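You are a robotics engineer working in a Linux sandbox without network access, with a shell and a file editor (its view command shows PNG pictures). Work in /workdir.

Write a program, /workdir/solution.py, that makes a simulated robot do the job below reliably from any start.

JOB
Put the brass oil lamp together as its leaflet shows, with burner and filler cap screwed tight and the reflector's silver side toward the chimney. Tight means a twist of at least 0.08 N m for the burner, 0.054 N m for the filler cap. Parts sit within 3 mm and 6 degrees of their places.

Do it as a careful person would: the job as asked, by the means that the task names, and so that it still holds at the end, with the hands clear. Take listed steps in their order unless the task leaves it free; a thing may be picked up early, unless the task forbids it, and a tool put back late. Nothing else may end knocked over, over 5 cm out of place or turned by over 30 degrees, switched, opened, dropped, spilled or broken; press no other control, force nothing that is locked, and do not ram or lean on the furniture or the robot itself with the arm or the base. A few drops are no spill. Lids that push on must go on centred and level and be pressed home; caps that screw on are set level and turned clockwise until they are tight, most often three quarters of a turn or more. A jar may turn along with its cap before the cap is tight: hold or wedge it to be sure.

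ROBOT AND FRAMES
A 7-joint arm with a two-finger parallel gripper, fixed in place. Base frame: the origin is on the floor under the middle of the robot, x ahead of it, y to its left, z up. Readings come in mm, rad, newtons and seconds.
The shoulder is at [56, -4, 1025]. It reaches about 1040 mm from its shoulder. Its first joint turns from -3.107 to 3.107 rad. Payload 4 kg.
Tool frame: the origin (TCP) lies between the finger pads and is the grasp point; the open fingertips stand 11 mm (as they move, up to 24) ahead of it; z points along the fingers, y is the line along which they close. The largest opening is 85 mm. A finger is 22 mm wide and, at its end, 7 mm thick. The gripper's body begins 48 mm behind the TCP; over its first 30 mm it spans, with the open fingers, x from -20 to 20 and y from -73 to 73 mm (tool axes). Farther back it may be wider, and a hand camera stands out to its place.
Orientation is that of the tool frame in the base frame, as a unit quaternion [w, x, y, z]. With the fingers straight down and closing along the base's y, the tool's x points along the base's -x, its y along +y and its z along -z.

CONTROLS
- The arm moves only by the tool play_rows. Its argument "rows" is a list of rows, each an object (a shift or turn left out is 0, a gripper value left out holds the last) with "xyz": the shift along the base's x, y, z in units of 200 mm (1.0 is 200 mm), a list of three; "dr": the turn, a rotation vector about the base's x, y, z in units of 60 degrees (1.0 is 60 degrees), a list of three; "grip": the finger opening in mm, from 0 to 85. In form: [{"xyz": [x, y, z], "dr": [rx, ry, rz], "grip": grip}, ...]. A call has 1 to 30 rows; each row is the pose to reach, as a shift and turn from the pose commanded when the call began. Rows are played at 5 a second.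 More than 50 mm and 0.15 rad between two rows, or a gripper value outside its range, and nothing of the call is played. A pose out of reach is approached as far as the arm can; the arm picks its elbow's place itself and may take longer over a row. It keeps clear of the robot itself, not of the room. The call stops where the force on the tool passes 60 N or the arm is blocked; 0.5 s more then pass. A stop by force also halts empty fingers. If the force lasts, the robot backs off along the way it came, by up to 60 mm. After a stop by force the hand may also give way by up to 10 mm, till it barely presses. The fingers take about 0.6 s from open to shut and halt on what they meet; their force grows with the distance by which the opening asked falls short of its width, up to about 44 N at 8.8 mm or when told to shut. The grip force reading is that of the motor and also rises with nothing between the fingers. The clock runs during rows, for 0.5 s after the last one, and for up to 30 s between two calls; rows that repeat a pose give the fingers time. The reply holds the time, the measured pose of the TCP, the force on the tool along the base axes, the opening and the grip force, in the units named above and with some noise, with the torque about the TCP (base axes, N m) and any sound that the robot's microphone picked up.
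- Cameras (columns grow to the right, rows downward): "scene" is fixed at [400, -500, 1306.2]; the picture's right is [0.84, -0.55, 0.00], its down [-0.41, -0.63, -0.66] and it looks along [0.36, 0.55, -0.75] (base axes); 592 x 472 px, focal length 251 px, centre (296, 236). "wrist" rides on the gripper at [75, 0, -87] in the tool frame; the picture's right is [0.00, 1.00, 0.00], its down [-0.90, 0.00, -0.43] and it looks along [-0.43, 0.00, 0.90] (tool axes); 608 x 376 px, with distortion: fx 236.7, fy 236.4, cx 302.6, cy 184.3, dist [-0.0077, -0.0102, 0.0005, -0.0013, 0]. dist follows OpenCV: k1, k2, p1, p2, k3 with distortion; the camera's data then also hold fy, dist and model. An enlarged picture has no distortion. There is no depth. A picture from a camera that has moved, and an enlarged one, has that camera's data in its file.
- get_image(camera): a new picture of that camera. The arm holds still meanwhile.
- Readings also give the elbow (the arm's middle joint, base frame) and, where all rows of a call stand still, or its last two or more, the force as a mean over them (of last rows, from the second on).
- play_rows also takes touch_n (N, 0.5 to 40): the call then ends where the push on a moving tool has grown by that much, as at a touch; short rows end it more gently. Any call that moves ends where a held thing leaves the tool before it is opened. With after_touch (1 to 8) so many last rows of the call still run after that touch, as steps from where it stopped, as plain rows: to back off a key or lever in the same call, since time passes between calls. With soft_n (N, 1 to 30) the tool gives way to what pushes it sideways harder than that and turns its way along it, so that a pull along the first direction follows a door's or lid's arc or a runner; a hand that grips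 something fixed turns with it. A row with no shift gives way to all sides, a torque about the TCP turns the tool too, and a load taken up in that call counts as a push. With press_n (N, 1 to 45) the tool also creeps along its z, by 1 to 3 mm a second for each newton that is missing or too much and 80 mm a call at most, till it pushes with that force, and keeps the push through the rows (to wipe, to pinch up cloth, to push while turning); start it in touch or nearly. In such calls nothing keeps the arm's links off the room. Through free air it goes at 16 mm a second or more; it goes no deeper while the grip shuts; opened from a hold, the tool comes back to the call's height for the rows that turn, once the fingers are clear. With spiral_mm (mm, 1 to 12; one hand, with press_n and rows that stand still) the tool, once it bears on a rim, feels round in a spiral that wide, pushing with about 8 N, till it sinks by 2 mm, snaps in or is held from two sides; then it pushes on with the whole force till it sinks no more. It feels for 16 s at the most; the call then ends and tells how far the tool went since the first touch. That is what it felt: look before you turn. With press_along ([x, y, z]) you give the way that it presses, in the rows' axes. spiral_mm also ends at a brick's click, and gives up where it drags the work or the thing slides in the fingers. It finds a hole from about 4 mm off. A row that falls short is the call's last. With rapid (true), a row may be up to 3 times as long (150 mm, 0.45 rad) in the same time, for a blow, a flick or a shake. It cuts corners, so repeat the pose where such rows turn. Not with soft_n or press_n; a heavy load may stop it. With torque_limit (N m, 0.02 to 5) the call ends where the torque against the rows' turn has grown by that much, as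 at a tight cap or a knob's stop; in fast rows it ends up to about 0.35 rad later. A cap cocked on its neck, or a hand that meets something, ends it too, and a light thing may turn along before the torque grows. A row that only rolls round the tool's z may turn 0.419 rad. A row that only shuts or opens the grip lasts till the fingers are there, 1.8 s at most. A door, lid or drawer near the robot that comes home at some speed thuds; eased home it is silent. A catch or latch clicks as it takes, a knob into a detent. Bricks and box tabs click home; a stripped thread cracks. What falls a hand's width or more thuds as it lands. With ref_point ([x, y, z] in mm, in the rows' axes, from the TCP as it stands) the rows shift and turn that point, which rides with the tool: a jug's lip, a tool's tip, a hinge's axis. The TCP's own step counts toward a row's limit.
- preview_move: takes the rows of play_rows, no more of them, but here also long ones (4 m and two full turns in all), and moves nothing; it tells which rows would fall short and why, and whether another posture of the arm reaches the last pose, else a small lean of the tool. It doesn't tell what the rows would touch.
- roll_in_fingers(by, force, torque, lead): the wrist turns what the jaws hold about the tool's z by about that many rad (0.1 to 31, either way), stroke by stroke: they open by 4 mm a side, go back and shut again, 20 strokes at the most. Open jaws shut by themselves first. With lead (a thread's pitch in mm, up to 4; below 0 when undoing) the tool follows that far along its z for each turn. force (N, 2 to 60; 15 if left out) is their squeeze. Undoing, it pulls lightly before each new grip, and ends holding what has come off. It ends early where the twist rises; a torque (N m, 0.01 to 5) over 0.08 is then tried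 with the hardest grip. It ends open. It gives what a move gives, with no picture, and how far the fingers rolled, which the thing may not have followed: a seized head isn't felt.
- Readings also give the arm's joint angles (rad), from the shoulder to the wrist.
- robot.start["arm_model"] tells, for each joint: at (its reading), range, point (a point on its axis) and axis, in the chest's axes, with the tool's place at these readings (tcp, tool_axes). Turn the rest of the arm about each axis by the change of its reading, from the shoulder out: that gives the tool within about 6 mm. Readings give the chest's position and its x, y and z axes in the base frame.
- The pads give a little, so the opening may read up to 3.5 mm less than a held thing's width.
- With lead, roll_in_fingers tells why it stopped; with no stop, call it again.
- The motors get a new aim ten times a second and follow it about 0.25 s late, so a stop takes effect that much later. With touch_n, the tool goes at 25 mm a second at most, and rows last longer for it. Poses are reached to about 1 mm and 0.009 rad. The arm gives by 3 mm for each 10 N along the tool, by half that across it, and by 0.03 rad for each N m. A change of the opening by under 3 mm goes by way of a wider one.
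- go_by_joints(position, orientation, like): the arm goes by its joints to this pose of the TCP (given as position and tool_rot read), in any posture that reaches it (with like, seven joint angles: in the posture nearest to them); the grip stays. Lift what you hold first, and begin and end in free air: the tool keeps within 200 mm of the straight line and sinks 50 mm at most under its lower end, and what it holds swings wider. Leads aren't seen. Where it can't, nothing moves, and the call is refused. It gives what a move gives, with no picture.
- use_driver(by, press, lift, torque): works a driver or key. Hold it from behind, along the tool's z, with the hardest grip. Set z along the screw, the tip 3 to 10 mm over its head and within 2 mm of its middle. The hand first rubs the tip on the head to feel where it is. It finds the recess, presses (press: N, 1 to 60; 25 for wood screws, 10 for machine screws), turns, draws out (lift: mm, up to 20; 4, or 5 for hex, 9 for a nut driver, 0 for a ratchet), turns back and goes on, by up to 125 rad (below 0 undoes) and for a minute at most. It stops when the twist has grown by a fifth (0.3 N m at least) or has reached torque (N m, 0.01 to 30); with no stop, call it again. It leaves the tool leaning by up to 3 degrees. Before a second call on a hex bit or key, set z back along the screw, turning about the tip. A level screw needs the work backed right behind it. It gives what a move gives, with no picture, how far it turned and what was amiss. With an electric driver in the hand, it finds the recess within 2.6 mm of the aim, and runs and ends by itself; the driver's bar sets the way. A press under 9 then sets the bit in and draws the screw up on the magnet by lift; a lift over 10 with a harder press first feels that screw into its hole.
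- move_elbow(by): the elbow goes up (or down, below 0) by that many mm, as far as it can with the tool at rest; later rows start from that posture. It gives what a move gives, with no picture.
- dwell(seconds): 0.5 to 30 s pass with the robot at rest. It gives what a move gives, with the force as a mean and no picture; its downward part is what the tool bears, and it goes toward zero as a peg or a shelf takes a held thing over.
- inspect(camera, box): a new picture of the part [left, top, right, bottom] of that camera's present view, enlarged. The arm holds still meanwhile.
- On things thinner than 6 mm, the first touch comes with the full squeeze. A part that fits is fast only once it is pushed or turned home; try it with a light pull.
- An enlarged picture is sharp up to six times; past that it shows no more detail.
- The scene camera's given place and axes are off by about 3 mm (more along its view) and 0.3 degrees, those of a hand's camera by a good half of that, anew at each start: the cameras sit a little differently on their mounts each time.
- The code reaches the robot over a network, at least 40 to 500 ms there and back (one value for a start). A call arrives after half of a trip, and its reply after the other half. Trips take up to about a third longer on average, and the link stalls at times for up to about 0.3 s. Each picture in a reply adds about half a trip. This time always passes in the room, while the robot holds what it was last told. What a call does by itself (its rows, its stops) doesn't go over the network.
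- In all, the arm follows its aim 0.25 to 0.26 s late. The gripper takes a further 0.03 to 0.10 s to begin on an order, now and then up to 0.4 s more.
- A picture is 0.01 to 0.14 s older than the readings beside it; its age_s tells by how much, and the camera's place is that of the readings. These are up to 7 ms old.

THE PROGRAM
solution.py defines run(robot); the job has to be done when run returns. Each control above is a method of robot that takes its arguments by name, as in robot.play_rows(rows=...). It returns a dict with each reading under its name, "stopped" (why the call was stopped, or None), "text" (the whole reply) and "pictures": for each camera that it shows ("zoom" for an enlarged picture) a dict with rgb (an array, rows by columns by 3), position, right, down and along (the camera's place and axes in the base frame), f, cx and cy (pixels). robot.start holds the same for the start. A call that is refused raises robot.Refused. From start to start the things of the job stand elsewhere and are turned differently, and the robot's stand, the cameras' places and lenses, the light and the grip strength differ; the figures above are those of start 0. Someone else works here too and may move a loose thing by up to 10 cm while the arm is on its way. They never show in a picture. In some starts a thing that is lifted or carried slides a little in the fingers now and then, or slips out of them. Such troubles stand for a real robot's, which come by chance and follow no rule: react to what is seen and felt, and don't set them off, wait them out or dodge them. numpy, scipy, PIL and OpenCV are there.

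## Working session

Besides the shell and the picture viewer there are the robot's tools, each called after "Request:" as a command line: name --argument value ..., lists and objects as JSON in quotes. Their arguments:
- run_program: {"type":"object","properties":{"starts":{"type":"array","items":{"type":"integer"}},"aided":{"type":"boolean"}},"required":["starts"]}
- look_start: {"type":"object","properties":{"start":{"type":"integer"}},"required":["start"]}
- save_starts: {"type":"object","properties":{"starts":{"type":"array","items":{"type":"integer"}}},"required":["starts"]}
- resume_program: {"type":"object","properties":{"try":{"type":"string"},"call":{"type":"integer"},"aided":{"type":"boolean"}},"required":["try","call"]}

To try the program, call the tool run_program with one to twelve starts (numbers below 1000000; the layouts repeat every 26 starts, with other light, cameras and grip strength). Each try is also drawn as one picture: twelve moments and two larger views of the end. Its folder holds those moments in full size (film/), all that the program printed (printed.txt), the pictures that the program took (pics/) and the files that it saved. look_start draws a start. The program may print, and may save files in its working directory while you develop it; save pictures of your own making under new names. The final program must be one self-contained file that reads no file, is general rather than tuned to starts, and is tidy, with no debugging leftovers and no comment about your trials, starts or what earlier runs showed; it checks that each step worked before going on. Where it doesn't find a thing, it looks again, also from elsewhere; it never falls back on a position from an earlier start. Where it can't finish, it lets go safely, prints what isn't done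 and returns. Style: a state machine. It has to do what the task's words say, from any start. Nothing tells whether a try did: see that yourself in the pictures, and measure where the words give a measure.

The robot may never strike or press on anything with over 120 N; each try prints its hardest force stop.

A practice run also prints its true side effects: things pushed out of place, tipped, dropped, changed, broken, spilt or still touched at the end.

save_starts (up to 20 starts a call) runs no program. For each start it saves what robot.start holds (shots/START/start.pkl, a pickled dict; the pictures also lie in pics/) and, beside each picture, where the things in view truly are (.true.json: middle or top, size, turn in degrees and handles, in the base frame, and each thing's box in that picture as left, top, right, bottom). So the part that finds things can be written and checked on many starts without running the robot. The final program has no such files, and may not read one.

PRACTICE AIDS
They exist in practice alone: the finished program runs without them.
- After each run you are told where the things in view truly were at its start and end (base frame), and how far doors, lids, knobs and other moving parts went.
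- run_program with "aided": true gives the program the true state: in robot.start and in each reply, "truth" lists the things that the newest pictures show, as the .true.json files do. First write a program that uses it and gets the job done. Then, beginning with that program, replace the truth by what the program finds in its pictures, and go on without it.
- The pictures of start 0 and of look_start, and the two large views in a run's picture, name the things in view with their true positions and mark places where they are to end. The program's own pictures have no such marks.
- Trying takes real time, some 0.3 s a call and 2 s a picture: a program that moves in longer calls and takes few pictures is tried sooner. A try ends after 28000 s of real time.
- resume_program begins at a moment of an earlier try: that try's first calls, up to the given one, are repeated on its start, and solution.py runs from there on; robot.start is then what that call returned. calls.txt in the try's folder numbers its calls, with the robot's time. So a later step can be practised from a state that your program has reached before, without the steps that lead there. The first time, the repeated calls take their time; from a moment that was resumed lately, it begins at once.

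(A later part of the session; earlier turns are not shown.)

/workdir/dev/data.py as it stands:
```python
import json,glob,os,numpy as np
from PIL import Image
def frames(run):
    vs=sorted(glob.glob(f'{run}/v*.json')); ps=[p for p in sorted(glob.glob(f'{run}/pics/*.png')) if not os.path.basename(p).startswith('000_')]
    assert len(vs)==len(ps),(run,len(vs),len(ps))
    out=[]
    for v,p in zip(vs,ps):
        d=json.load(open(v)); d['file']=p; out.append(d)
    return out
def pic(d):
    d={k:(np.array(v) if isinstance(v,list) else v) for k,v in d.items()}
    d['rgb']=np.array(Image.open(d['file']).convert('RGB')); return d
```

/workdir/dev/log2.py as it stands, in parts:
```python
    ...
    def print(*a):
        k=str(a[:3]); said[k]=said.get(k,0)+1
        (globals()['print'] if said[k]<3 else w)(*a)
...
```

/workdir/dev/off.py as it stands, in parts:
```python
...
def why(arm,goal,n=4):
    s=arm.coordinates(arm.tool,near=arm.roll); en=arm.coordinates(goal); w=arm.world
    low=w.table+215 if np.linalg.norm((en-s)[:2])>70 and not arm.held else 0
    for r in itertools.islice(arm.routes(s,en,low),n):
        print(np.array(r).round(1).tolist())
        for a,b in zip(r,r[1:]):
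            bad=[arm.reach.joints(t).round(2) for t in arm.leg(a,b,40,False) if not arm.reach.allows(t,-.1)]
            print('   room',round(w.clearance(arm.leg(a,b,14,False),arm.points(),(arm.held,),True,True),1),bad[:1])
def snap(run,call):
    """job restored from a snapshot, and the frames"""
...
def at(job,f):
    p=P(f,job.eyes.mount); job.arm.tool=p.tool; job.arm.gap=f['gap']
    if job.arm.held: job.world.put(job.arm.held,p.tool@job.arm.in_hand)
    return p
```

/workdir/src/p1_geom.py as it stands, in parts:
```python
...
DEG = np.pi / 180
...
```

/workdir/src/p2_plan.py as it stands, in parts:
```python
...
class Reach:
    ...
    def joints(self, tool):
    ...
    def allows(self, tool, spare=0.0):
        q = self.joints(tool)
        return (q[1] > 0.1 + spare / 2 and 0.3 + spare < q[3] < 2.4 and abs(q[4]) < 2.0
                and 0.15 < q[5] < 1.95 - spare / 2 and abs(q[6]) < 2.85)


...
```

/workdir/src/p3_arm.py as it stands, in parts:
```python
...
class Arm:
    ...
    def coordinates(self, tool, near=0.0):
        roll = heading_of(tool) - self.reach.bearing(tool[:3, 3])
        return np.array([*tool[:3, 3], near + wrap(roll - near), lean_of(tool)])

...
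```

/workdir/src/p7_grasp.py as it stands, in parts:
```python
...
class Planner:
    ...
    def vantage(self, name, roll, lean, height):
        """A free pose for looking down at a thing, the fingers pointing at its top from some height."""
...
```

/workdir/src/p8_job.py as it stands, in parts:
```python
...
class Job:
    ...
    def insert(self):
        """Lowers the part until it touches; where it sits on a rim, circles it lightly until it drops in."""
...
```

```bash
cd /workdir && cat src/p5_find.py src/p6_eyes.py
```

```text
# ----------------------------------------------------------------------------- finding things

SPACING = {"base": 4.0, "block": 6.0, "cap": 1.5, "burner": 2.5, "wick": 1.2, "dome": 1.8, "reflector": 3.0, "chimney": 4.0}

# The likeness at which a thing is taken as found, and that at which no other way of resting is tried.
LIKELY = {"base": 0.5, "block": 0.5, "cap": 0.52, "burner": 0.46, "wick": 0.45, "dome": 0.42, "reflector": 0.45, "chimney": 0.4}
SURE = {"base": 0.5, "block": 0.5, "cap": 0.66, "burner": 0.74, "wick": 0.55, "dome": 0.5, "reflector": 0.5, "chimney": 0.47}

# The tilts at which a thing can rest on the table: standing, and on its side.
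STANDING = ("base", "block", "cap", "burner", "dome", "chimney")
LYING = {"cap": 90 * DEG, "burner": 60.7 * DEG, "wick": 90 * DEG, "dome": 90 * DEG, "chimney": 95.2 * DEG}


def grid(reach, step, axes=((1, 0, 0), (0, 1, 0))):
    line = np.arange(-round(reach / step), round(reach / step) + 1) * step
    return np.array(list(itertools.product(line, repeat=len(axes)))) @ np.array(axes, float)


def middle_of(name):
    return (PART_POINTS[name].min(0) + PART_POINTS[name].max(0)) / 2


def best_match(shapes, frames, shifts, pictures, tolerance, spacing, doubts=0.0):
    scores = np.array([agreement(shapes, frame, shifts, pictures, tolerance, spacing) for frame in frames])
    scores -= np.reshape(doubts, (-1, 1))
    which, shift = np.unravel_index(scores.argmax(), scores.shape)
    return shifted(frames[which], shifts[shift])


def is_brass(tint):
    return tint[..., 1] - tint[..., 2] > 0.55


def is_dark_wood(tint):
    return (tint[..., 0] - tint[..., 1] > 0.12) & (tint[..., 1] < -0.25) & ~is_brass(tint)


def is_grey(tint):
    return np.ptp(tint, axis=-1) < 0.3


def is_green(tint):
    return (tint[..., 1] - tint[..., 0] > 0.04) & (tint[..., 1] < -0.3)


def is_table(tint):
    return (np.abs(np.diff(tint)) < [0.07, 0.14]).all(-1) & (np.abs(tint[..., 1] + 0.15) < 0.45)


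COLOUR = {"base": is_brass, "cap": is_brass, "burner": is_brass, "block": is_dark_wood, "dome": is_grey, "chimney": is_grey}


def tint_of(rgb, ground):
    """Colours as logarithms, relative to the table's."""
    return np.log((rgb + 4) / (ground + 4))


def share(test, points, pictures, ground):
    """The share of the points in view whose colour passes a test."""
    passed = np.concatenate([test(tint_of(picture.colours(points[~screened(points, picture.eye, picture.screens)])[0], ground))
                             for picture in pictures])
    return passed.mean() if len(passed) else 0.0


def sides_agree(frame, pictures, ground):
    """The share of the reflector's disc that looks green from behind and not green from the front."""
    disc, shares = apply(frame, DISC_MIDDLE + grid(21, 7, [(1, 0, 0), (0, 0, 1)])), []
    for picture in pictures:
        behind = unit(picture.eye - disc.mean(0)) @ frame[:3, 1]
        if abs(behind) > 0.12 and picture.shows(picture.project(disc)[0]).all():
            green = share(is_green, disc, [picture], ground)
            shares.append(green if behind > 0 else 1 - green)
    return np.mean(shares) if shares else 1.0


def edge_likeness(name, shapes, frame, pictures):
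    return agreement(shapes, frame, np.zeros((1, 3)), pictures, 0.6, SPACING[name] / 2)[0]


def likeness(name, shapes, frame, pictures, ground):
    """How well edges and colour bear out a pose, from 0 to 1."""
    score = edge_likeness(name, shapes, frame, pictures)
    if name in COLOUR:
        inner = middle_of(name) + 0.7 * (PART_POINTS[name] - middle_of(name))
        score *= min(1.0, share(COLOUR[name], apply(frame, inner), pictures, ground) / 0.6)
    if name == "reflector":
        score *= min(1.0, sides_agree(frame, pictures, ground) / 0.6)
    return score


def refine(name, shapes, frame, pictures, reach, swing=8 * DEG):
    """The pose of a resting thing, from a guess that is up to `reach` and `swing` off."""
    symmetric = name in ROUND and abs(frame[2, 2]) > 0.98
    yaws = [0] if symmetric else np.linspace(-swing, swing, 2 * int(np.ceil(swing / (3 * DEG))) + 1)
    step = max(1.0, reach / 12)
    frames = [turned(frame, yaw * UP, middle_of(name)) for yaw in yaws]
    frame = best_match(shapes, frames, grid(reach, step), pictures, step, SPACING[name], 0.2 * np.abs(yaws))
    lying = abs(frame[2, 2]) < 0.98
    slack = [2, 2, 0.2 * lying, 0.02 * (name == "reflector"), 0.02 * lying, 0 if symmetric else 0.05]
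    return fit(shapes, frame, pictures, slack, rot(z=yaw_of(frame)), SPACING[name] / 2, 1.5 * step)


def refine_propped(name, frame, pictures):
    """The pose of a round part that leans on something, from a rough guess."""
    shapes, middle = SHAPES[name], middle_of(name)
    frames = [turned(frame, frame[:3, :3] @ turn, middle) for turn in grid(8 * DEG, 4 * DEG)]
    frame = best_match(shapes, frames, grid(4, 1.4, np.eye(3)), pictures, 1.0, SPACING[name])
    frame = fit(shapes, frame, pictures, [2, 2, 2, 0.05, 0.05, 0], frame[:3, :3], SPACING[name] / 2, 2.0, middle)
    return pose(frame[:3, 3], rot(z=np.arctan2(frame[1, 2], frame[0, 2])) @ rot(y=tilt_of(frame)))


def resting(name, tilt, yaw, table):
    """The pose of a thing that rests on the table at some tilt."""
    lowest = min(z * np.cos(tilt) - radius * np.sin(tilt) for radius, z in SHAPES[name][0].profile) if tilt else 0
    return pose([0, 0, table - lowest], rot(z=yaw) @ rot(y=tilt))


def of_its_colour(name, points, pictures, ground):
    """Which points have the thing's colour in a fair part of the pictures that show them."""
    passed, shown = np.zeros((2, len(points)))
    spread = 32 if name == "base" else 5
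    for picture, aside in itertools.product(pictures, grid(spread, spread) if name in COLOUR else ()):
        colours, seen = picture.colours(points + aside)
        passed[seen] += COLOUR[name](tint_of(colours, ground))
        shown += seen
    return passed >= 0.35 * shown


def hunt(name, rests, places, pictures, ground):
    """Yields likely poses of a thing, the best first: one of `rests`, moved to one of the places."""
    middles = np.c_[places, np.full(len(places), np.mean([apply(rest, middle_of(name))[2] for rest in rests]))]
    places = places[of_its_colour(name, middles, pictures, ground)]
    patches, patch_of = np.unique(np.round(places / 100) * 100, axis=0, return_inverse=True)
    scores = np.zeros((len(rests), len(places)))
    rests = [shifted(rest, apply(rest, middle_of(name)) * [-1, -1, 0]) for rest in rests]
    for (k, patch), (j, rest) in itertools.product(enumerate(patches), enumerate(rests)):
        chosen = patch_of.ravel() == k
        shifts = np.pad(places[chosen] - patch, ((0, 0), (0, 1)))
        scores[j, chosen] = agreement(SHAPES[name][:1], shifted(rest, [*patch, 0]), shifts, pictures, 2.0, 1.5 * SPACING[name])
    best = scores.max(0)
    while len(best) and best.max() > 0.15:
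        k = best.argmax()
        yield shifted(rests[scores[:, k].argmax()], [*places[k], 0])
        best[np.linalg.norm(places - places[k], axis=1) < 10] = 0


class TableMap:
    """The table from above: its colour, its outline, and what covers it besides the lamp's parts."""

    LOW, HIGH, CELL = np.array([300.0, -640.0]), np.array([920.0, 380.0]), 3.0
    CLUTTER_HEIGHT = 26.0
    COVERS = {"base": 30, "block": 15, "burner": 5, "cap": 3}

    def __init__(self, pictures, height):
        lines = [np.arange(low, high, self.CELL) for low, high in zip(self.LOW, self.HIGH)]
        self.points = np.stack(np.meshgrid(*lines, [height], indexing="ij"), -1)[:, :, 0]
        layers = [picture.colours(self.points) for picture in pictures]
        samples = np.vstack([colours for colours, _ in layers])[::17]
        trials = samples[::len(samples) // 60]
        like = max((np.abs(tint_of(samples, trial)).max(1) < 0.1 for trial in trials), key=np.sum)
        self.colour = np.median(samples[like], 0)
        votes = np.zeros(self.points.shape[:2])
        for colours, seen in layers:
            votes[seen] += is_table(tint_of(colours, self.colour))
        self.bare = votes > 0.25 * sum(seen for _, seen in layers)
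        patches, _ = ndimage.label(ndimage.binary_opening(self.bare, iterations=6))
        self.open = patches == np.bincount(patches[patches > 0], minlength=2).argmax()
        self.top = np.zeros(self.bare.shape, np.uint8)
        corners = cv2.boxPoints(cv2.minAreaRect(np.argwhere(self.open)[:, ::-1].astype(np.int32)))
        cv2.fillConvexPoly(self.top, corners.astype(np.int32), 1)
        before_leaflet = np.maximum.accumulate(self.open[::-1], axis=0)[::-1]
        self.top &= ndimage.grey_closing(before_leaflet, size=(1, 45))
        self.room = np.full(self.bare.shape, 100.0)

    def cells(self, points):
        cells = np.round((points[..., :2] - self.LOW) / self.CELL).astype(int)
        return tuple(np.clip(cells, 0, np.array(self.bare.shape) - 1).T)

    def holds(self, points):
        return self.top[self.cells(points)].mean() > 0.7

    def places(self, name, around=None):
        """Where a thing's middle may be: near a given place, or wherever enough of the table is covered."""
        if around is not None:
            return self.points[(self.top > 0) & (np.linalg.norm((self.points - around)[..., :2], axis=-1) < 135), :2]
        covered = ndimage.distance_transform_edt(~self.open) * self.CELL
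        return self.points[(self.top > 0) & (covered >= self.COVERS.get(name, 0)), :2]

    def free_spots(self, solids, near):
        """A few roomy places on the table, well inside its edge and not far from a given place."""
        spots, inside = self.points[::10, ::10].reshape(-1, 3), ndimage.distance_transform_edt(np.pad(self.top, 1))[1:-1, 1:-1]
        room = np.min([distance_to(frame, half, spots + 20 * UP) for frame, half in solids]
                      + [self.room[self.cells(spots)], inside[self.cells(spots)] * self.CELL - 20], 0)
        merit = np.minimum(room, 90) - 0.1 * np.linalg.norm(spots - near, axis=1) - 0.2 * np.abs(np.hypot(*spots[:, :2].T) - 580)
        return spots[np.argsort(-merit)[:12]]

    def mark_clutter(self, solids):
        covered = (self.top > 0) & ~self.bare
        for height, (frame, half) in itertools.product((5, 25), solids):
            covered[covered] = distance_to(frame, half, self.points[covered] + height * UP) > 9
        covered = ndimage.binary_opening(covered, iterations=4)
        if covered.any():
            self.room = ndimage.distance_transform_edt(~ndimage.binary_dilation(covered)) * self.CELL

    def distance(self, cloud):
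        """Least distance to the clutter from points whose heights count from the table."""
        return np.hypot(self.room[self.cells(cloud)], np.maximum(cloud[:, 2] - self.CLUTTER_HEIGHT, 0)).min()


def camera_pose(data):
    return pose(data["position"], Rotation.from_matrix(np.c_[data["right"], data["down"], data["along"]]).as_matrix())


class Eyes:
    """Takes pictures and keeps the world up to date from them."""

    def __init__(self, robot, arm, world):
        self.robot, self.arm, self.world = robot, arm, world
        wrist, scene = (robot.start["pictures"][camera] for camera in ("wrist", "scene"))
        self.lenses = {"wrist": Picture(wrist, arm.tool, inv(arm.tool) @ camera_pose(wrist)),
                       "scene": Picture(scene, np.eye(4), camera_pose(scene))}

    def snap(self, points, pad=1.2, camera="wrist"):
        """An enlarged picture of the part of the view that holds these points."""
        lens, hand = self.lenses[camera], finger_solids(self.arm.gap)
        if camera == "wrist":
            lens.tool = self.arm.tool
        else:
            hand += HAND_BODY
        whole = lens.size / 2
        pixels = np.clip(lens.project(points)[0], 0, 2 * whole)
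        half = whole * np.clip((np.ptp(pixels, axis=0) / whole).max() * pad / 2, 1 / 6, 1)
        middle = np.clip((pixels.min(0) + pixels.max(0)) / 2, half, 2 * whole - half)
        reply = self.robot.inspect(camera=camera, box=np.r_[middle - half, middle + half].tolist())
        return Picture(reply["pictures"]["zoom"], lens.tool, lens.mount, [(self.arm.tool @ own, size) for own, size in hand])

    def snap_at(self, *names, pad=1.2):
        return self.snap(np.vstack([apply(self.world.poses[name], PART_POINTS[name]) for name in names]), pad)

    def snap_held(self):
        """The held part from both cameras, with room for it to have slid; the base in view places the fixed one."""
        base, shapes = self.world.poses["base"], self.shapes("base")
        points = apply(self.world.poses[self.arm.held], PART_POINTS[self.arm.held])
        near = self.snap(np.vstack([points, points - 25 * UP]), 1.25)
        far = self.snap(np.vstack([points, apply(base, PART_POINTS["base"])]), 1.25, "scene")
        views = self.views("base", [far])
        seen = best_match(shapes, [base], grid(12, 1, far.mount[:3, :2].T), views, 1.0, 3.0)
        far.mount[:3, 3] -= (seen - base)[:3, 3]
        fit(shapes, base, views, [0] * 6, spacing=2.0, mount_slack=[1, 1, 2, 0, 0, 0])
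        return [near, far] if edge_likeness("base", shapes, base, views) > 0.3 else [near]

    def snap_around(self, place, depth, width):
        return self.snap(np.array([[place[0] + x, place[1] + y, self.world.table]
                                   for x in (-depth, depth) for y in (-width, width)]), 1.0)

    def shapes(self, name):
        """A thing's shapes; the base comes with what is screwed tight on it."""
        riders = [part for part in THREADED if name == "base" and part in self.world.on_lamp]
        return SHAPES[name] + [shape for part in riders for shape in shapes_at(part, self.world.on_lamp[part])]

    def views(self, name, pictures):
        """The pictures with every opaque thing but this one marked as being in the way."""
        own = [part for part in THREADED if name == "base" and part in self.world.on_lamp]
        solids = self.world.solids(without=(name, "chimney", *own))
        return [picture.past(solids) for picture in pictures]

    def rate(self, name, frame, pictures):
        return likeness(name, self.shapes(name), frame, self.views(name, pictures), self.world.map.colour)

    def check(self, name, pictures, reach=8.0):
        """Refines a thing's pose if the pictures show it about where it was; tells whether they do."""
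        frame = refine(name, self.shapes(name), self.world.poses[name], self.views(name, pictures), reach)
        found = self.rate(name, frame, pictures) > LIKELY[name]
        if found:
            self.world.put(name, frame)
        return found

    def calibrate(self, pictures):
        """Corrects the camera's place on its mount from views of the base, and the table's height if it is far off."""
        frame, views = self.world.poses["base"], self.views("base", pictures)
        for reach, heave in ((8.0, 9), (4.0, 9), (4.0, 0), (1.5, 0)):
            if not heave and abs(frame[2, 3] - self.world.table) < 6:
                frame = shifted(frame, (self.world.table - frame[2, 3]) * UP)
            frame = fit(SHAPES["base"], frame, views, [3, 3, heave, 0, 0, 0.05], spacing=2.0, reach=reach,
                        mount_slack=[2, 2, 3, 0.004, 0.004, 0.004])
        self.world.table = frame[2, 3]
        return frame

    def sight_held(self, pictures, taken):
        """Measures where the held part is in the fingers, given where it was when taken; returns its likeness.

        A slide or a swing must show clearly to be believed.
        """
        name, tool = self.arm.held, self.arm.tool
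        shapes, views, spacing = SHAPES[name], self.views(name, pictures), SPACING[name] / 2
        axes, pads = rot(z=heading_of(tool)), apply(tool, [0, 0, tips_ahead(self.arm.gap) - 8])
        still, drops = tool @ taken, np.outer(np.arange(0, 36), -UP)
        swings, rock = name not in ("cap", "dome"), 0.03 * (name in ("wick", "reflector", "chimney"))

        def swung(*degrees):
            return [turned(still, angle * swings * DEG * axes[:, 1], apply(inv(still), pads)) for angle in degrees]

        trials = [(0, [still], drops[:1]), (0.02, [still], drops[3:]),
                  (0.1, swung(*range(-12, 13, 3)), grid(22, 1, axes.T[::2]) - 12 * UP)]
        trials += [(0.03 + 0.004 * abs(angle), swung(angle - 1, angle, angle + 1), drops) for angle in range(-12, 13, 3) if swings]
        best = -np.inf
        for doubt, frames, shifts in trials:
            frame = best_match(shapes, frames, shifts, views, 0.8, spacing)
            slack = [1, 1, 2 * bool(doubt), rock, 0.02 * swings, 0.03 * (name not in ROUND)]
            for reach in (3.0, 2.0):
                frame = fit(shapes, frame, views, slack, axes, spacing, reach, apply(inv(frame), pads))
            rating = edge_likeness(name, shapes, frame, views) - doubt
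            if rating > best:
                best, self.arm.in_hand = rating, inv(tool) @ frame
        self.world.put(name, tool @ self.arm.in_hand)
        return best

    def off_seat(self, name, pictures):
        """The pose, relative to its seat, of a part that the pictures show on or just above it; or None."""
        if not self.check("base", pictures, reach=12.0):
            return None
        base = fit(self.shapes("base"), self.world.poses["base"], self.views("base", pictures), [1, 1, 2, 0, 0, 0.02], spacing=2.0)
        shapes, views, spacing = SHAPES[name], self.views(name, pictures), SPACING[name] / 2
        seat = base @ pose(SEAT[name])
        leans = np.arange(-4, 5, 2) * DEG if name == "reflector" else [0]
        shifts = np.vstack([grid(3, 1) + height * UP for height in np.arange(-1, RIM[name] + 4)])
        frame = best_match(shapes, [seat @ pose(turn=rot(x=lean)) for lean in leans], shifts, views, 0.8, 2 * spacing)
        rock = 0.03 * (name in ("reflector", "chimney"))
        frame = fit(shapes, frame, views, [1, 1, 2, rock, rock, 0.03 * (name not in ROUND)], spacing=spacing, reach=1.5)
        return inv(seat) @ frame if self.rate(name, frame, pictures) > LIKELY[name] else None

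    # Searching

    def free_guesses(self, name, rests, places, pictures, sunk=False):
        """The few best poses on the table top that no other thing takes up."""
        free = (frame for frame in hunt(name, rests, places, pictures, self.world.map.colour)
                if self.world.map.holds(apply(frame, PART_POINTS[name]))
                and self.world.clearance([frame], PART_POINTS[name], (name, "block") if sunk else (name,)) > -4)
        guesses = list(itertools.islice(free, 3 if name in ("base", "block") else 6))
        if name != "base":
            return guesses
        spins = [pose(turn=rot(z=yaw)) for yaw in np.arange(0, 360, 4) * DEG]
        return [best_match(self.shapes(name), [frame @ spin for spin in spins], grid(2, 1), pictures, 1.5, 3.0) for frame in guesses]

    def guesses(self, name, places, pictures, fallen):
        """Batches of poses that a thing may have, the usual ones first, each with the doubt that it deserves."""
        def refined(frames):
            return [refine(name, self.shapes(name), frame, pictures, 4) for frame in frames]

        def on_table(tilts, yaws):
            rests = [resting(name, tilt, yaw, self.world.table) for tilt in tilts for yaw in yaws]
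            return refined(self.free_guesses(name, rests, places, pictures))

        ways = [np.eye(4), pose(turn=rot(z=np.pi))]
        if name in IN_BLOCK and "block" in self.world.poses:
            yield 0.0, refined(self.world.poses["block"] @ way @ pose(IN_BLOCK[name]) @ facing
                               for way in ways for facing in ways[:1 if name in ROUND else 2])
        if name in STANDING:
            yield 0.0, on_table([0], np.arange(0, 180, 6) * DEG if name == "block" else [0])
        if name in LYING:
            yield 0.03, on_table([LYING[name]], np.arange(0, 360, 12) * DEG)
        if fallen and name in ROUND:
            yield 0.03, on_table([np.pi], [0])
            rests = [shifted(resting(name, tilt, yaw, self.world.table), lift * UP)
                     for tilt in np.arange(0, 181, 15) * DEG for yaw in 2 * np.pi * marks(np.sin(tilt), 1 / 24)
                     for lift in (2, 9, 16, 23)]
            yield 0.07, [refine_propped(name, frame, pictures) for frame in self.free_guesses(name, rests, places, pictures, True)]

    def find(self, name, pictures, around=None, fallen=False):
        """Looks for a thing anywhere on the table, or around a place; tells whether it was found."""
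        if name == "base":
            for part in self.world.on_lamp:
                self.world.poses.pop(part, None)
        best, rating = None, LIKELY[name]
        for doubt, batch in self.guesses(name, self.world.map.places(name, around), self.views(name, pictures), fallen):
            for frame in batch:
                score = self.rate(name, frame, pictures) - doubt
                if score > rating:
                    best, rating = frame, score
            if rating > SURE[name] + 0.1 * fallen:
                break
        if best is not None:
            self.world.put(name, best)
        return best is not None

    def take_stock(self, pictures, fallen=None):
        """Maps the table and finds every thing that isn't on the lamp yet; one of them may lie in any way."""
        self.world.map = TableMap(pictures, self.world.table)
        self.world.poses = {}
        for name in ("base", "block", "reflector", "burner", "cap", "wick", "chimney", "dome"):
            if name not in self.world.on_lamp:
                self.find(name, pictures, fallen=name == fallen)
        self.world.map.mark_clutter(self.world.solids())
```

```bash
cd /workdir && cat src/p7_grasp.py; cat dev/log.py dev/log2.py dev/ed.py dev/d6.py
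```

```text
# ----------------------------------------------------------------------------- choosing grasps

Grasp = namedtuple("Grasp", "heading lean")
ALL_ROUND = np.arange(0, 360, 15) * DEG
LEANS = np.array([0, 8, -8, 16, -16, 24, -24, 32, -32, 45, -45]) * DEG
STROKE_END = 2.4


def stands_round(name, frame):
    return name != "reflector" and abs(frame[2, 2]) > np.cos(12 * DEG)


def headings_for(name, frame):
    return ALL_ROUND if stands_round(name, frame) else (0.0, np.pi)


def pitch_in(tool, frame):
    """The angle from a part's axis to the fingers, about the line along which they close."""
    axis = frame[:3, 2] @ tool[:3, :3]
    return np.arctan2(axis[0], -axis[2])


def grasp_pose(name, frame, grasp, table):
    """The tool's pose for a grasp; unless the part stands and is round, the heading counts from its own."""
    heading = grasp.heading
    if name == "reflector":
        frame = pose(frame[:3, 3], rot(z=yaw_of(frame)))
    if not stands_round(name, frame):
        heading += yaw_of(frame) if name == "reflector" else np.arctan2(frame[1, 2], frame[0, 2])
    pitch = pitch_in(hand_pose((0, 0, 0), heading, grasp.lean), frame)
    point = grip_point(name, 5 * abs(np.sin(pitch))) if frame[2, 2] > -0.5 else 2 * middle_of(name) - 5 * UP
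    tips = hand_pose(apply(frame, point), heading, grasp.lean)
    tool = tips @ pose([np.clip(pitch / (2.5 * DEG), -6, 6), 0, -tips_ahead(GRIP[name].width)])
    return shifted(tool, max(0.0, table + 2 - lowest_tip(tool, GRIP[name].width)) * UP)


def lowest_tip(tool, opening):
    return apply(tool, [(x, 0, tips_ahead(opening)) for x in (-11, 11)])[:, 2].min()


def backed_off(tool, name, frame):
    """The tool drawn back along its fingers until they are above a part."""
    top = apply(frame, PART_POINTS[name])[:, 2].max()
    return tool @ pose([0, 0, max(0.0, top + 6 - lowest_tip(tool, GRIP[name].loose)) / tool[2, 2]])


def above_rim(tool, name, more=0.0):
    return shifted(tool, (RIM[name] + (18 if name == "reflector" else 6) + more) * UP)


def clamped(name, in_hand):
    """A part's pose in the tool frame once the flat pads have centred and straightened it."""
    axis, side = unit(in_hand[:3, 2] * [1, 0, 1]), np.array([0.0, np.copysign(1, in_hand[1, 1]), 0.0])
    turn = np.c_[np.cross(side, axis), side, axis]
    return pose(apply(in_hand, grip_point(name)) * [1, 0, 1] - turn @ grip_point(name), turn)


class Planner:
    """Chooses among grasps and hand poses by reach, clearance and the camera's view."""

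    def __init__(self, arm, world):
        self.arm, self.world, self.reach = arm, world, arm.reach

    def reaches(self, *tools):
        return all(self.reach.allows(tool) for tool in tools)

    def in_view(self, tool, name, without=()):
        points = apply(self.world.poses[name], PART_POINTS[name][::3])
        screens = self.world.solids((name, "chimney", *without))
        return 1 - screened(points, apply(tool, CAMERA_IN_TOOL), screens).mean()

    def roominess(self, tools, cloud, without):
        """The clearance as a merit of up to 14, or None if it is too small."""
        if self.world.clearance(tools, cloud, without) < 1.5:
            return None
        return min(14.0, self.world.clearance(tools, cloud, without, clutter=True))

    def grasp(self, name, for_good=True):
        """The best way to take a part from where it rests, to fit it or else only to turn it; or None."""
        frame, grip, options = self.world.poses[name], GRIP[name], []
        for grasp in itertools.starmap(Grasp, itertools.product(headings_for(name, frame), LEANS)):
            tool = grasp_pose(name, frame, grasp, self.world.table)
            above, pitch = backed_off(tool, name, frame), abs(pitch_in(tool, frame))
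            if (pitch < 52 * DEG or not for_good) and self.reaches(tool, above, shifted(tool, 28 * UP)):
                slant = (max(pitch, abs(grasp.lean)) if for_good else 4 * pitch) / DEG
                cost = 0.3 * slant + 4 * (slant > 5) + 0.7 * abs(self.arm.coordinates(tool)[3])
                options.append((cost, grasp, tool, above))
        cloud, best, merit = hand_points(grip.wide, grip.width), None, -np.inf
        for cost, grasp, tool, above in sorted(options, key=lambda option: option[:2]):
            if 24 - cost < merit:
                break
            room = self.roominess([tool, pose((tool + above)[:3, 3] / 2, tool[:3, :3]), above], cloud, (name,) * (name != "base"))
            if room is None or apply(tool, BODY_POINTS)[:, 2].min() < self.world.table + 8:
                continue
            score = room + 10 * min(self.in_view(view, name) for view in (tool, shifted(above, 40 * UP))) - cost
            if score > merit and (name in self.world.lamp() or not for_good or self.spins(name, clamped(name, inv(tool) @ frame))):
                best, merit = grasp, score
        return best

    def seated(self, name, in_hand, spin):
        return self.world.seat(name) @ pose(turn=rot(z=spin)) @ inv(in_hand)

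    def spins(self, name, in_hand):
        """The turns about its axis with which the arm can bring a held part to its seat and leave it."""
        if abs(pitch_in(np.eye(4), in_hand)) > 55 * DEG:
            return []
        goals = {spin: self.seated(name, in_hand, spin) for spin in (ALL_ROUND if name in ROUND else [0.0])}
        return [spin for spin, goal in goals.items()
                if self.reaches(goal, above_rim(goal, name), backed_off(goal, name, self.world.seat(name)))]

    def best_spin(self, name, in_hand):
        cloud, best, merit = hand_points(GRIP[name].loose), None, -np.inf
        below = (name, "base", "burner", "wick", "dome")
        for spin in self.spins(name, in_hand):
            goal = self.seated(name, in_hand, spin)
            room = self.roominess([goal, above_rim(goal, name)], cloud, below)
            if room is None:
                continue
            if name == "cap":
                room += 3 * min(self.world.clearance([goal], cloud, (name,)), 2.0)
            roll = self.arm.coordinates(goal)[3] - STROKE_END * (name in THREADED and abs(lean_of(goal)) < 2 * DEG)
            score = room + 10 * self.in_view(above_rim(goal, name, 30), "base", below + THREADED) - abs(roll)
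            if score > merit:
                best, merit = spin, score
        return best

    def lookout(self, name, goal):
        """A pose above the seat from which the camera sees the held part beside the lamp."""
        back = shifted(above_rim(goal, name, 30), -(24 + 0.38 * GRIP[name].tips) * toward(heading_of(goal)))
        back = self.arm.within_reach(back)
        if self.world.clearance([back], self.arm.points(), (name,)) > 12:
            return back
        for more in (30, 45, 60, 80):
            over = self.arm.within_reach(above_rim(goal, name, more))
            if self.world.clearance([over], self.arm.points(), (name,)) > 5:
                break
        return over

    def set_down_pose(self, name, in_hand, origin):
        """The tool's pose to set a held part down: where it stood, or as upright as can be on a free spot."""
        if tilt_of(origin) < 5 * DEG:
            return origin @ inv(in_hand)
        pitch, cloud = pitch_in(np.eye(4), in_hand), hand_points(GRIP[name].loose)
        leans = sorted(np.arange(-35, 56, 5) * DEG, key=lambda lean: abs(abs(pitch - lean) - (name not in STANDING) * np.pi / 2))
        for lean, spot in itertools.product(leans, self.world.map.free_spots(self.world.solids((name,)), origin[:3, 3])):
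            for roll in np.array([90, -90, 60, -60, 120, -120, 30, -30, 0]) * DEG:
                tool = hand_pose((0, 0, 0), self.reach.bearing(spot) + roll, lean)
                points = apply(tool @ in_hand, PART_POINTS[name])
                tool = shifted(tool, spot - [*points.mean(0)[:2], points[:, 2].min()])
                if apply(tool, BODY_POINTS)[:, 2].min() < self.world.table + 8:
                    break
                if (self.reaches(tool, shifted(tool, 60 * UP))
                        and self.world.clearance([tool], np.vstack([cloud, apply(in_hand, PART_POINTS[name])]), (name,), clutter=True) > 12):
                    return tool
        return origin @ inv(in_hand)

    def stroke_grasp(self, name):
        """An upright grasp of a threaded part on the lamp, with the wrist wound back."""
        frame, cloud = self.world.poses[name], hand_points(GRIP[name].loose)
        grasps = [Grasp(self.reach.bearing(frame[:3, 3]) + roll, 0.0) for roll in STROKE_END - np.arange(0, 1.5, 0.2)]
        rooms = [self.world.clearance([grasp_pose(name, frame, grasp, self.world.table)], cloud, (name,)) for grasp in grasps]
        return grasps[int(np.argmax(np.minimum(rooms, 3.0)))]

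    def vantage(self, name, roll, lean, height):
        """A free pose for looking down at a thing, the fingers pointing at its top from some height."""
        points = apply(self.world.poses[name], PART_POINTS[name])
        top = np.r_[points.mean(0)[:2], points[:, 2].max()]
        for more in range(0, 160, 20):
            tool = hand_pose(top, self.reach.bearing(top) + roll, lean)
            tool = self.arm.within_reach(tool @ pose([0, 0, (height + more) / tool[2, 2]]))
            if self.world.clearance([tool], self.arm.points()) > 20:
                break
        return tool

    def can_fit(self, name, base):
        """Whether the arm can put a part on the lamp with its base at this pose."""
        seat = base @ pose(SEAT[name])
        leans = LEANS[:6] if name in ROUND and name not in THREADED else [0.0]
        tools = (grasp_pose(name, seat, Grasp(heading, lean), self.world.table)
                 for lean in leans for heading in headings_for(name, seat))
        return any(self.reaches(above_rim(tool, name, 3), backed_off(tool, name, shifted(seat, 2 * UP))) for tool in tools)

    def pull(self, parts):
        """A short free shift of the lamp that brings these parts' seats into reach, or None."""
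        base = self.world.poses["base"]
        inward = self.reach.bearing(base[:3, 3]) + np.pi
        for length, aside in itertools.product(range(2, 160, 2), np.array([0, 20, -20, 40, -40, 60, -60]) * DEG):
            if all(self.can_fit(part, shifted(base, length * toward(inward + aside))) for part in parts):
                shift = (length + np.clip(42 - length, 4, 12)) * toward(inward + aside)
                way = [shifted(base, part * shift) for part in (0.5, 1.0)]
                if self.world.clearance(way, PART_POINTS["base"], self.world.lamp(), clutter=True) > 2:
                    return shift
        return None


# ---- development wrapper
import json as _json, time as _time
from PIL import Image as _Image
class _Logged:
    def __init__(s, robot):
        s._r=robot; s.start=robot.start; s.Refused=robot.Refused; s.n=0; s.f=open('log.txt','w'); s.tag=''; s.truth={}; s.last=robot.start; s.grip=85
        s._truth(robot.start,True)
        if len({'wrist','scene'}&set(s.start.get('pictures') or {}))<2: s.start=dict(s.start,pictures={c:s.get_image(camera=c)['pictures'][c] for c in('wrist','scene')})
    def _truth(s,r,quiet=False):
        for t in r.get('truth') or []:
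            if 'size' not in t: continue
            k=t['name'].split()[-1]; o=s.truth.get(k)
            if o and not quiet and (np.abs(np.subtract(o['centre'],t['centre'])).max()>1.5 or abs(o['tilt']-t['tilt'])>1):
                s.f.write(f"      truth {k} {t['centre']} y{t['yaw']} t{t['tilt']}\n")
            s.truth[k]=t
    def __getattr__(s,name):
        fn=getattr(s._r,name)
        def call(**kw):
            r=fn(**kw); s.n+=1
            if 'position' in r: s.last=r
            opt={k:v for k,v in kw.items() if k not in('rows','box','camera')}
            if 'rows' in kw: opt['n']=len(kw['rows']); opt['g']=round(kw['rows'][-1]['grip'],1); opt['d']=np.round(np.array(kw['rows'][-1]['xyz'])*200,1).tolist()
            known=('clock','position','tool_rot','contact_force','ft_torque','finger_gap','grasp_force','joint angles','elbow','chest position','chest axes',"joints allow a turn about the tool's z of",'mean force','stops so far')
            extra=[l[:130] for l in r['text'].split('\n') if l.split(':')[0] not in known] if name not in('inspect','get_image') else []
            s.f.write(f"{s.n} {name} {opt} t{r.get('clock')} p{r.get('position')} F{r.get('contact_force')} Tz{(r.get('ft_torque') or [0,0,None])[2]} gap{r.get('finger_gap')} gf{r.get('grasp_force')} q{np.round(r.get('joint angles',[]),1).tolist()} {extra or ''}\n")
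            s._truth(r)
            for k,p in r.get('pictures',{}).items():
                d={a:(b.tolist() if hasattr(b,'tolist') else b) for a,b in p.items() if a!='rgb'}
                d.update(tcp=s.last['position'],quat=s.last['tool_rot'],gap=s.last['finger_gap'],truth=s.truth,tag=s.tag,camera=kw.get('camera'),kind=k,call=s.n)
                _json.dump(d,open(f'v{s.n:03d}.json','w'))
            s.f.flush()
            return r
        return call
_run=run
def run(robot):
    global LOG, print
    LOG=_Logged(robot); t=_time.time(); import builtins
    def print(*a):
        builtins.print(*a); LOG.f.write('## '+' '.join(map(str,a))+'\n')
    try: _run(LOG)
    finally: print('real',round(_time.time()-t),'s, cpu',round(_time.process_time()),'calls',LOG.n); LOG.f.flush()


# ---- development hooks
def _hook():
    np.set_printoptions(suppress=True)
    import functools
    def rel(name, frame):
        t=LOG.truth.get(name)
        if not t: return ''
        c=np.array(t['centre']); H={'base':37,'cap':7.5,'burner':22.5,'wick':23.5,'dome':17,'chimney':82.5,'block':11,'reflector':58.5}[name]
        return 'vs truth %s'%np.round(apply(frame,[0,-3*(name=='reflector'),H])-c,1)
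    said={}
    def print(*a):
        k=str(a[:3]); said[k]=said.get(k,0)+1
        (globals()['print'] if said[k]<3 else w)(*a)
    def w(*a): LOG.f.write('## '+' '.join(map(str,a))+'\n'); LOG.f.flush()
    for st in State:
        if st is State.DONE: continue
        def wrap_(fn,st=st):
            def call(self):
                LOG.tag=f'{st.name} {self.part}'; t=_time.process_time(); tr=self.trouble
                if st is State.RECOVER: print('RECOVER',self.part,self.trouble[:40])
                w('STATE',st.name,self.part,'@%d'%LOG.n)
                if self.world.map is not None:
                    import pickle,zlib
                    m={k:v for k,v in vars(self.world.map).items() if k!='points'}; m['room']=m['room'].round().astype(np.int16)
                    j={k:(tuple(v) if k=='grasp' and v else v) for k,v in vars(self).items() if k not in('robot','world','arm','eyes','plan','overview')}
                    open('snap%03d.bin'%LOG.n,'wb').write(zlib.compress(pickle.dumps(dict(state=st.name,job=j,map=m,world={k:v for k,v in vars(self.world).items() if k!='map'},arm={k:v for k,v in vars(self.arm).items() if k in('opening','held','in_hand')},mount=self.eyes.lenses["wrist"].mount))))
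                out=fn(self)
                if self.trouble and self.trouble is not tr: print('TROUBLE',st.name,self.trouble,'->',out.name)
                if st is State.INSERT: w('short',round(self.arm.place[2]-self.plan.seated(self.part,self.arm.in_hand,self.spin)[2,3],1))
                if st is State.SCREW: w('turned',round(self.turned,1),self.tight,'Tz',self.arm.reply['ft_torque'][2])
                if st is State.LOCATE: w('grasp',np.round(np.array(self.grasp)/DEG))
                if st is State.DRAW_IN: print('DRAWN',np.round(self.world.poses['base'][:3,3]))
                if st is State.GAUGE: w('table',round(self.world.table,2),'mount',np.round(self.eyes.lenses["wrist"].mount[:3,3],2))
                if _time.process_time()-t>8: w('cpu',round(_time.process_time()-t))
                return out
            return call
        setattr(Job,st.name.lower(),wrap_(getattr(Job,st.name.lower())))
    check=Eyes.check
    def _check(self,name,pictures,reach=8.0):
        old=self.world.poses[name]; ok=check(self,name,pictures,reach); F=self.world.poses[name]
        w('check',name,ok,'%.2f'%self.rate(name,F,pictures),np.round(F[:3,3],1),'d',np.round((F-old)[:3,3],1),'yaw %.1f tilt %.1f'%(yaw_of(F)/DEG,tilt_of(F)/DEG),rel(name,F)); return ok
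    Eyes.check=_check
    find=Eyes.find
    def _find(self,name,pictures,around=None,fallen=False):
        ok=find(self,name,pictures,around,fallen); F=self.world.poses.get(name)
        w('find',name,ok,*(['%.2f'%self.rate(name,F,pictures),np.round(F[:3,3],1),'yaw %.0f tilt %.0f'%(yaw_of(F)/DEG,tilt_of(F)/DEG),rel(name,F)] if ok else []))
        if around is not None and not LOG.tag.startswith('DRAW'): print('SEARCHED',name,ok,np.round(around),np.round(F[:3,3]))
        return ok
    Eyes.find=_find
    sh=Eyes.sight_held
    def _sh(self,pictures,taken):
        old=self.arm.in_hand; r=sh(self,pictures,taken); n=self.arm.held; h=self.arm.in_hand
        w('held',n,'%.2f'%r,[round(float(edge_likeness(n,SHAPES[n],self.world.poses[n],self.views(n,[p]))),2) for p in pictures],'d',np.round((h-old)[:3,3],1),'tilt %.1f'%(tilt_of(inv(old)@h)/DEG),rel(n,self.world.poses[n]))
        if np.linalg.norm((h-old)[:3,3])>3.5: print('SLID',n,np.round((h-old)[:3,3]))
        return r
    Eyes.sight_held=_sh
    ns=Eyes.off_seat
    def _ns(self,name,pictures):
        e=ns(self,name,pictures)
        if e is None: w('off_seat',name,None)
        else: w('off_seat',name,'%.2f'%self.rate(name,self.world.seat(name)@e,pictures),np.round(e[:3,3],1),'tilt %.1f'%(tilt_of(e)/DEG))
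        return e
    Eyes.off_seat=_ns
_hook()


def restore(job,blob):
    import pickle,zlib,base64
    d=pickle.loads(zlib.decompress(base64.b64decode(blob))); vars(job).update(d['job']); vars(job.world).update(d['world']); vars(job.arm).update(d['arm']); job.eyes.lenses["wrist"].mount[:]=d["mount"]
    if job.grasp: job.grasp=Grasp(*job.grasp)
    m=job.world.map=TableMap.__new__(TableMap); vars(m).update(d['map']); m.room=m.room.astype(float)
    m.points=np.stack(np.meshgrid(*[np.arange(a,b,m.CELL) for a,b in zip(m.LOW,m.HIGH)],[job.world.table],indexing='ij'),-1)[:,:,0]
    return State[d['state']]


_load=Arm.load
def _ld(self):
    v=_load(self); LOG.f.write(f'## load {self.held} {v:.2f}\n'); return v
Arm.load=_ld
def sub(p,a,b,n=1):
    p='/workdir/src/'+[f for f in __import__('os').listdir('/workdir/src') if f.startswith(p)][0]
    s=open(p).read(); assert s.count(a)>=1,(p,a); open(p,'w').write(s.replace(a,b) if n==0 else s.replace(a,b,n))
def between(p,a,z,b):
    p='/workdir/src/'+[f for f in __import__('os').listdir('/workdir/src') if f.startswith(p)][0]
    s=open(p).read(); i=s.index(a); j=s.index(z,i); open(p,'w').write(s[:i]+b+s[j:])
from vis import *
import pickle
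def start_mount(run):
    d=json.load(open(f'{run}/pics/000_wrist.json')); s=int(run.split('start')[1])%26
    return d
def setup(run):
    fs=frames(run); f=fs[0]
    # stated mount from the first picture
    t=tool_of(f); M=inv(t)@pose(f['position'],Rotation.from_matrix(np.c_[f['right'],f['down'],f['along']]).as_matrix())
    return fs,M
if __name__=='__main__':
  for run in sys.argv[1:]:
    fs,M0=setup(run); print(run,fs[8]['quat'],fs[8]['right'],fs[8]['tcp'],fs[8]['position'])
    for use,zs in (('GAUGE',9),('GAUGE SURVEY',9),('GAUGE',0),('GAUGE SURVEY',0)):
        M=M0.copy(); B=tpose(fs[8]['truth'],'base'); ps=[P(f,M) for f in fs[:12] if f['tag'].split()[0] in use]
        for r in (4,1.5): B=fit(SHAPES['base'],B,ps,[3,3,zs,0,0,.05],spacing=2,reach=r,mount_slack=[2,2,3,.004,.004,.004])
        print(' ',use,B[:3,3],M[:3,3],turn_of(NOM[:3,:3].T@M[:3,:3])/DEG,end=' ')
        V=[f for f in fs if f['tag'].startswith('VERIFY')][:4]
        for k in range(0,len(V),2):
            name=V[k]['tag'].split()[1]; vs=[P(f,M) for f in V[k:k+2]]; b=shifted(tpose(V[k]['truth'],'base'),[0,0,B[2,3]-740]); scr=[(b@pose(SEAT[name])@o,h) for o,h in SOLIDS[name]]
            for r in (2.5,1): b=fit(SHAPES['base'],b,[v.past(scr) for v in vs],[2,2,2,0,0,.05],spacing=2,reach=r)
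            F=b@pose(SEAT[name]); F=fit(SHAPES[name],F,[v.past([(b@o,h) for o,h in SOLIDS['base']]) for v in vs],[1,1,2,0,0,0],spacing=SPACING[name]/2,reach=2)
            print(f'| {name} bz{b[2,3]-B[2,3]:.2f}',(inv(b@pose(SEAT[name]))@F)[:3,3],end=' ')
        print()
    ims=[draw(v,[('base',b),(name,F)],1.5) for v in vs]; cat(ims,f'/tmp/{run[-1]}.png',2)
```

```bash
cd /workdir && cat dev/vis.py; cat > /tmp/a1.py <<'E'
import sys; sys.path.insert(0,'dev')
from off import *
run='runs/033_start5'
fs,job,w,e=snap(run,20)
f=[f for f in fs if f['call']<=20][-1]
p=at(job,f); arm=job.arm
arm.reply=dict(arm.reply); arm.reply['joint angles']=list(arm.reach.joints(arm.tool))
g=job.plan.vantage('base',0,25*DEG,160)
print(arm.coordinates(arm.tool),arm.coordinates(g),arm.reach.joints(g),arm.reach.joints(arm.tool), arm.reach.allows(g))
print(arm.reach.shoulder,arm.reach.upper,arm.reach.fore,arm.reach.hand)
why(arm,g)
E
python /tmp/a1.py; grep -n "RECOVER\|STATE" runs/033_start5/log.txt | head -80
```

```text
import sys; sys.path.insert(0,'/workdir/dev'); sys.path.insert(0,'/workdir')
import glob as _g
for _f in sorted(_g.glob('/workdir/src/p[1-8]*.py')): exec(compile(open(_f).read(),_f,'exec'))
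from data import *; from viz import cat
np.set_printoptions(precision=2,suppress=True,linewidth=200)
HH={'base':37,'cap':7.5,'burner':22.5,'wick':23.5,'dome':17,'chimney':82.5,'block':11}
def tpose(T,k):
    t=T[k]; R=rot(z=t['yaw']*DEG)
    if k=='reflector': return pose(np.array(t['centre'])+R@[0,3+np.sin(t['tilt']*DEG)*58,-58.5],R@rot(x=t['tilt']*DEG))
    p=np.array(t['centre'])-[0,0,HH[k]]
    if abs(p[2]-740)<1.1: p[2]=740
    return pose(p,R)
def tool_of(d):
    w,x,y,z=d['quat']; return pose(d['tcp'],Rotation.from_quat([x,y,z,w]).as_matrix())
def P(f,mount):
    d=pic(f); t=tool_of(d); p=Picture(d,t,mount,[(t@a,b) for a,b in finger_solids(d['gap'])]); p.d=d; return p
def draw(p,items,scale=1,gain=1.3,spacing=1.5,crop=None):
    im=np.clip(p.rgb*gain,0,255).astype(np.uint8); im=cv2.resize(im,None,fx=scale,fy=scale,interpolation=cv2.INTER_CUBIC); allq=[]
    for name,F in items:
        pts,_=p.edges_of(SHAPES[name] if isinstance(name,str) else name,F,spacing); q=(p.project(pts)[0]+.5)*scale-.5; allq.append(q)
        for u in q:
            if abs(u).max()<5000: cv2.circle(im,(int(u[0]*16),int(u[1]*16)),10,(255,0,255),-1,cv2.LINE_AA,4)
    if crop:
        q=np.vstack(allq); lo=np.maximum(q.min(0)-crop,0).astype(int); hi=(q.max(0)+crop).astype(int); im=im[lo[1]:hi[1],lo[0]:hi[0]]
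    return im
STARTS=[0,2,3,4,6,7,8,11,12,14,15,16]

NOM=pose([75,0,-87],rot(y=-25.46*DEG)@rot(z=np.pi/2))
def side_pic(n,M,off=(-.5,.37,-.7)):
    from viz import load
    d=load(n); st=pose(d['position']-off,Rotation.from_matrix(np.c_[d['right'],d['down'],d['along']]).as_matrix()); p=Picture(d,st@inv(NOM),M); p.d=d; return p

Eyes.mount=property(lambda s:s.lenses['wrist'].mount)
[ 484.7   160.6  1133.2    -0.36   -0.  ] [458.81  46.43 974.     0.     0.44] [ 0.12  0.05  0.    2.17  0.    0.48 -0.  ] [ 0.37  0.34  0.    1.16  0.    1.64 -0.36] False
[  60.    -0.1 1024.9] 420.76431645280957 314.460697067217 309.5
[[484.7, 160.6, 1133.2, -0.4, -0.0], [484.7, 160.6, 1000.0, -0.4, -0.0], [458.8, 46.4, 1000.0, 0.0, 0.4], [458.8, 46.4, 974.0, 0.0, 0.4]]
   room 60.0 []
   room 60.0 [array([ 0.17,  0.05,  0.  ,  2.05,  0.04,  0.66, -0.09])]
   room 60.0 [array([ 0.12,  0.05,  0.  ,  2.17,  0.  ,  0.48, -0.  ])]
[[484.7, 160.6, 1133.2, -0.4, -0.0], [484.7, 160.6, 1015.0, -0.4, -0.0], [458.8, 46.4, 1015.0, 0.0, 0.4], [458.8, 46.4, 974.0, 0.0, 0.4]]
   room 60.0 []
   room 60.0 [array([ 0.17,  0.03,  0.  ,  2.02,  0.04,  0.72, -0.09])]
   room 60.0 [array([ 0.12,  0.02,  0.  ,  2.13,  0.  ,  0.56, -0.  ])]
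[[484.7, 160.6, 1133.2, -0.4, -0.0], [484.7, 160.6, 1000.0, -0.4, -0.0], [413.2, 116.8, 1000.0, -0.2, 0.2], [458.8, 46.4, 1000.0, 0.0, 0.4], [458.8, 46.4, 974.0, 0.0, 0.4]]
   room 60.0 []
   room 60.0 []
   room 60.0 [array([ 0.32,  0.05,  0.  ,  2.01,  0.06,  0.83, -0.22])]
   room 60.0 [array([ 0.12,  0.05,  0.  ,  2.17,  0.  ,  0.48, -0.  ])]
[[484.7, 160.6, 1133.2, -0.4, -0.0], [484.7, 160.6, 1000.0, -0.4, -0.0], [530.3, 90.2, 1000.0, -0.2, 0.2], [458.8, 46.4, 1000.0, 0.0, 0.4], [458.8, 46.4, 974.0, 0.0, 0.4]]
   room 60.0 []
   room 60.0 []
   room 60.0 [array([ 0.12,  0.01,  0.  ,  2.12, -0.  ,  0.58,  0.  ])]
   room 60.0 [array([ 0.12,  0.05,  0.  ,  2.17,  0.  ,  0.48, -0.  ])]
1:## STATE SURVEY cap @0
31:## STATE GAUGE cap @20
32:## RECOVER cap there is no clear way
33:## STATE RECOVER cap @20
36:## STATE SURVEY cap @22
66:## STATE GAUGE cap @42
67:## RECOVER cap there is no clear way
68:## STATE RECOVER cap @42
71:## STATE SURVEY cap @44
102:## STATE GAUGE cap @65
103:## RECOVER cap there is no clear way
104:## STATE RECOVER cap @65
107:## STATE SURVEY cap @67
137:## STATE GAUGE cap @87
138:## RECOVER cap there is no clear way
139:## STATE RECOVER cap @87
142:## STATE SURVEY cap @89
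172:## STATE GAUGE cap @109
173:## RECOVER cap there is no clear way
174:## STATE RECOVER cap @109
177:## STATE SURVEY cap @111
207:## STATE GAUGE cap @131
208:## RECOVER cap there is no clear way
209:## STATE RECOVER cap @131
212:## STATE SURVEY cap @133
244:## STATE GAUGE cap @155
245:## RECOVER cap there is no clear way
246:## STATE RECOVER cap @155
249:## STATE SURVEY cap @157
251:## STATE NEXT cap @157
252:## STATE LOCATE burner @157
260:## STATE PICK burner @162
275:## STATE CARRY burner @172
285:## RECOVER burner the burner slipped out of the fingers
286:## STATE RECOVER burner @177
289:## STATE SURVEY burner @179
319:## STATE GAUGE burner @199
320:## RECOVER burner there is no clear way
321:## STATE RECOVER burner @199
324:## STATE SURVEY burner @201
354:## STATE GAUGE burner @221
355:## RECOVER burner there is no clear way
356:## STATE RECOVER burner @221
359:## STATE SURVEY burner @223
390:## STATE GAUGE burner @244
391:## RECOVER burner there is no clear way
392:## STATE RECOVER burner @244
395:## STATE SURVEY burner @246
425:## STATE GAUGE burner @266
426:## RECOVER burner there is no clear way
427:## STATE RECOVER burner @266
430:## STATE SURVEY burner @268
461:## STATE GAUGE burner @289
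462:## RECOVER burner there is no clear way
463:## STATE RECOVER burner @289
466:## STATE SURVEY burner @291
496:## STATE GAUGE burner @311
497:## RECOVER burner there is no clear way
498:## STATE RECOVER burner @311
501:## STATE SURVEY burner @313
531:## STATE GAUGE burner @333
532:## RECOVER burner there is no clear way
533:## STATE RECOVER burner @333
536:## STATE SURVEY burner @335
537:## STATE FINISH burner @335
```

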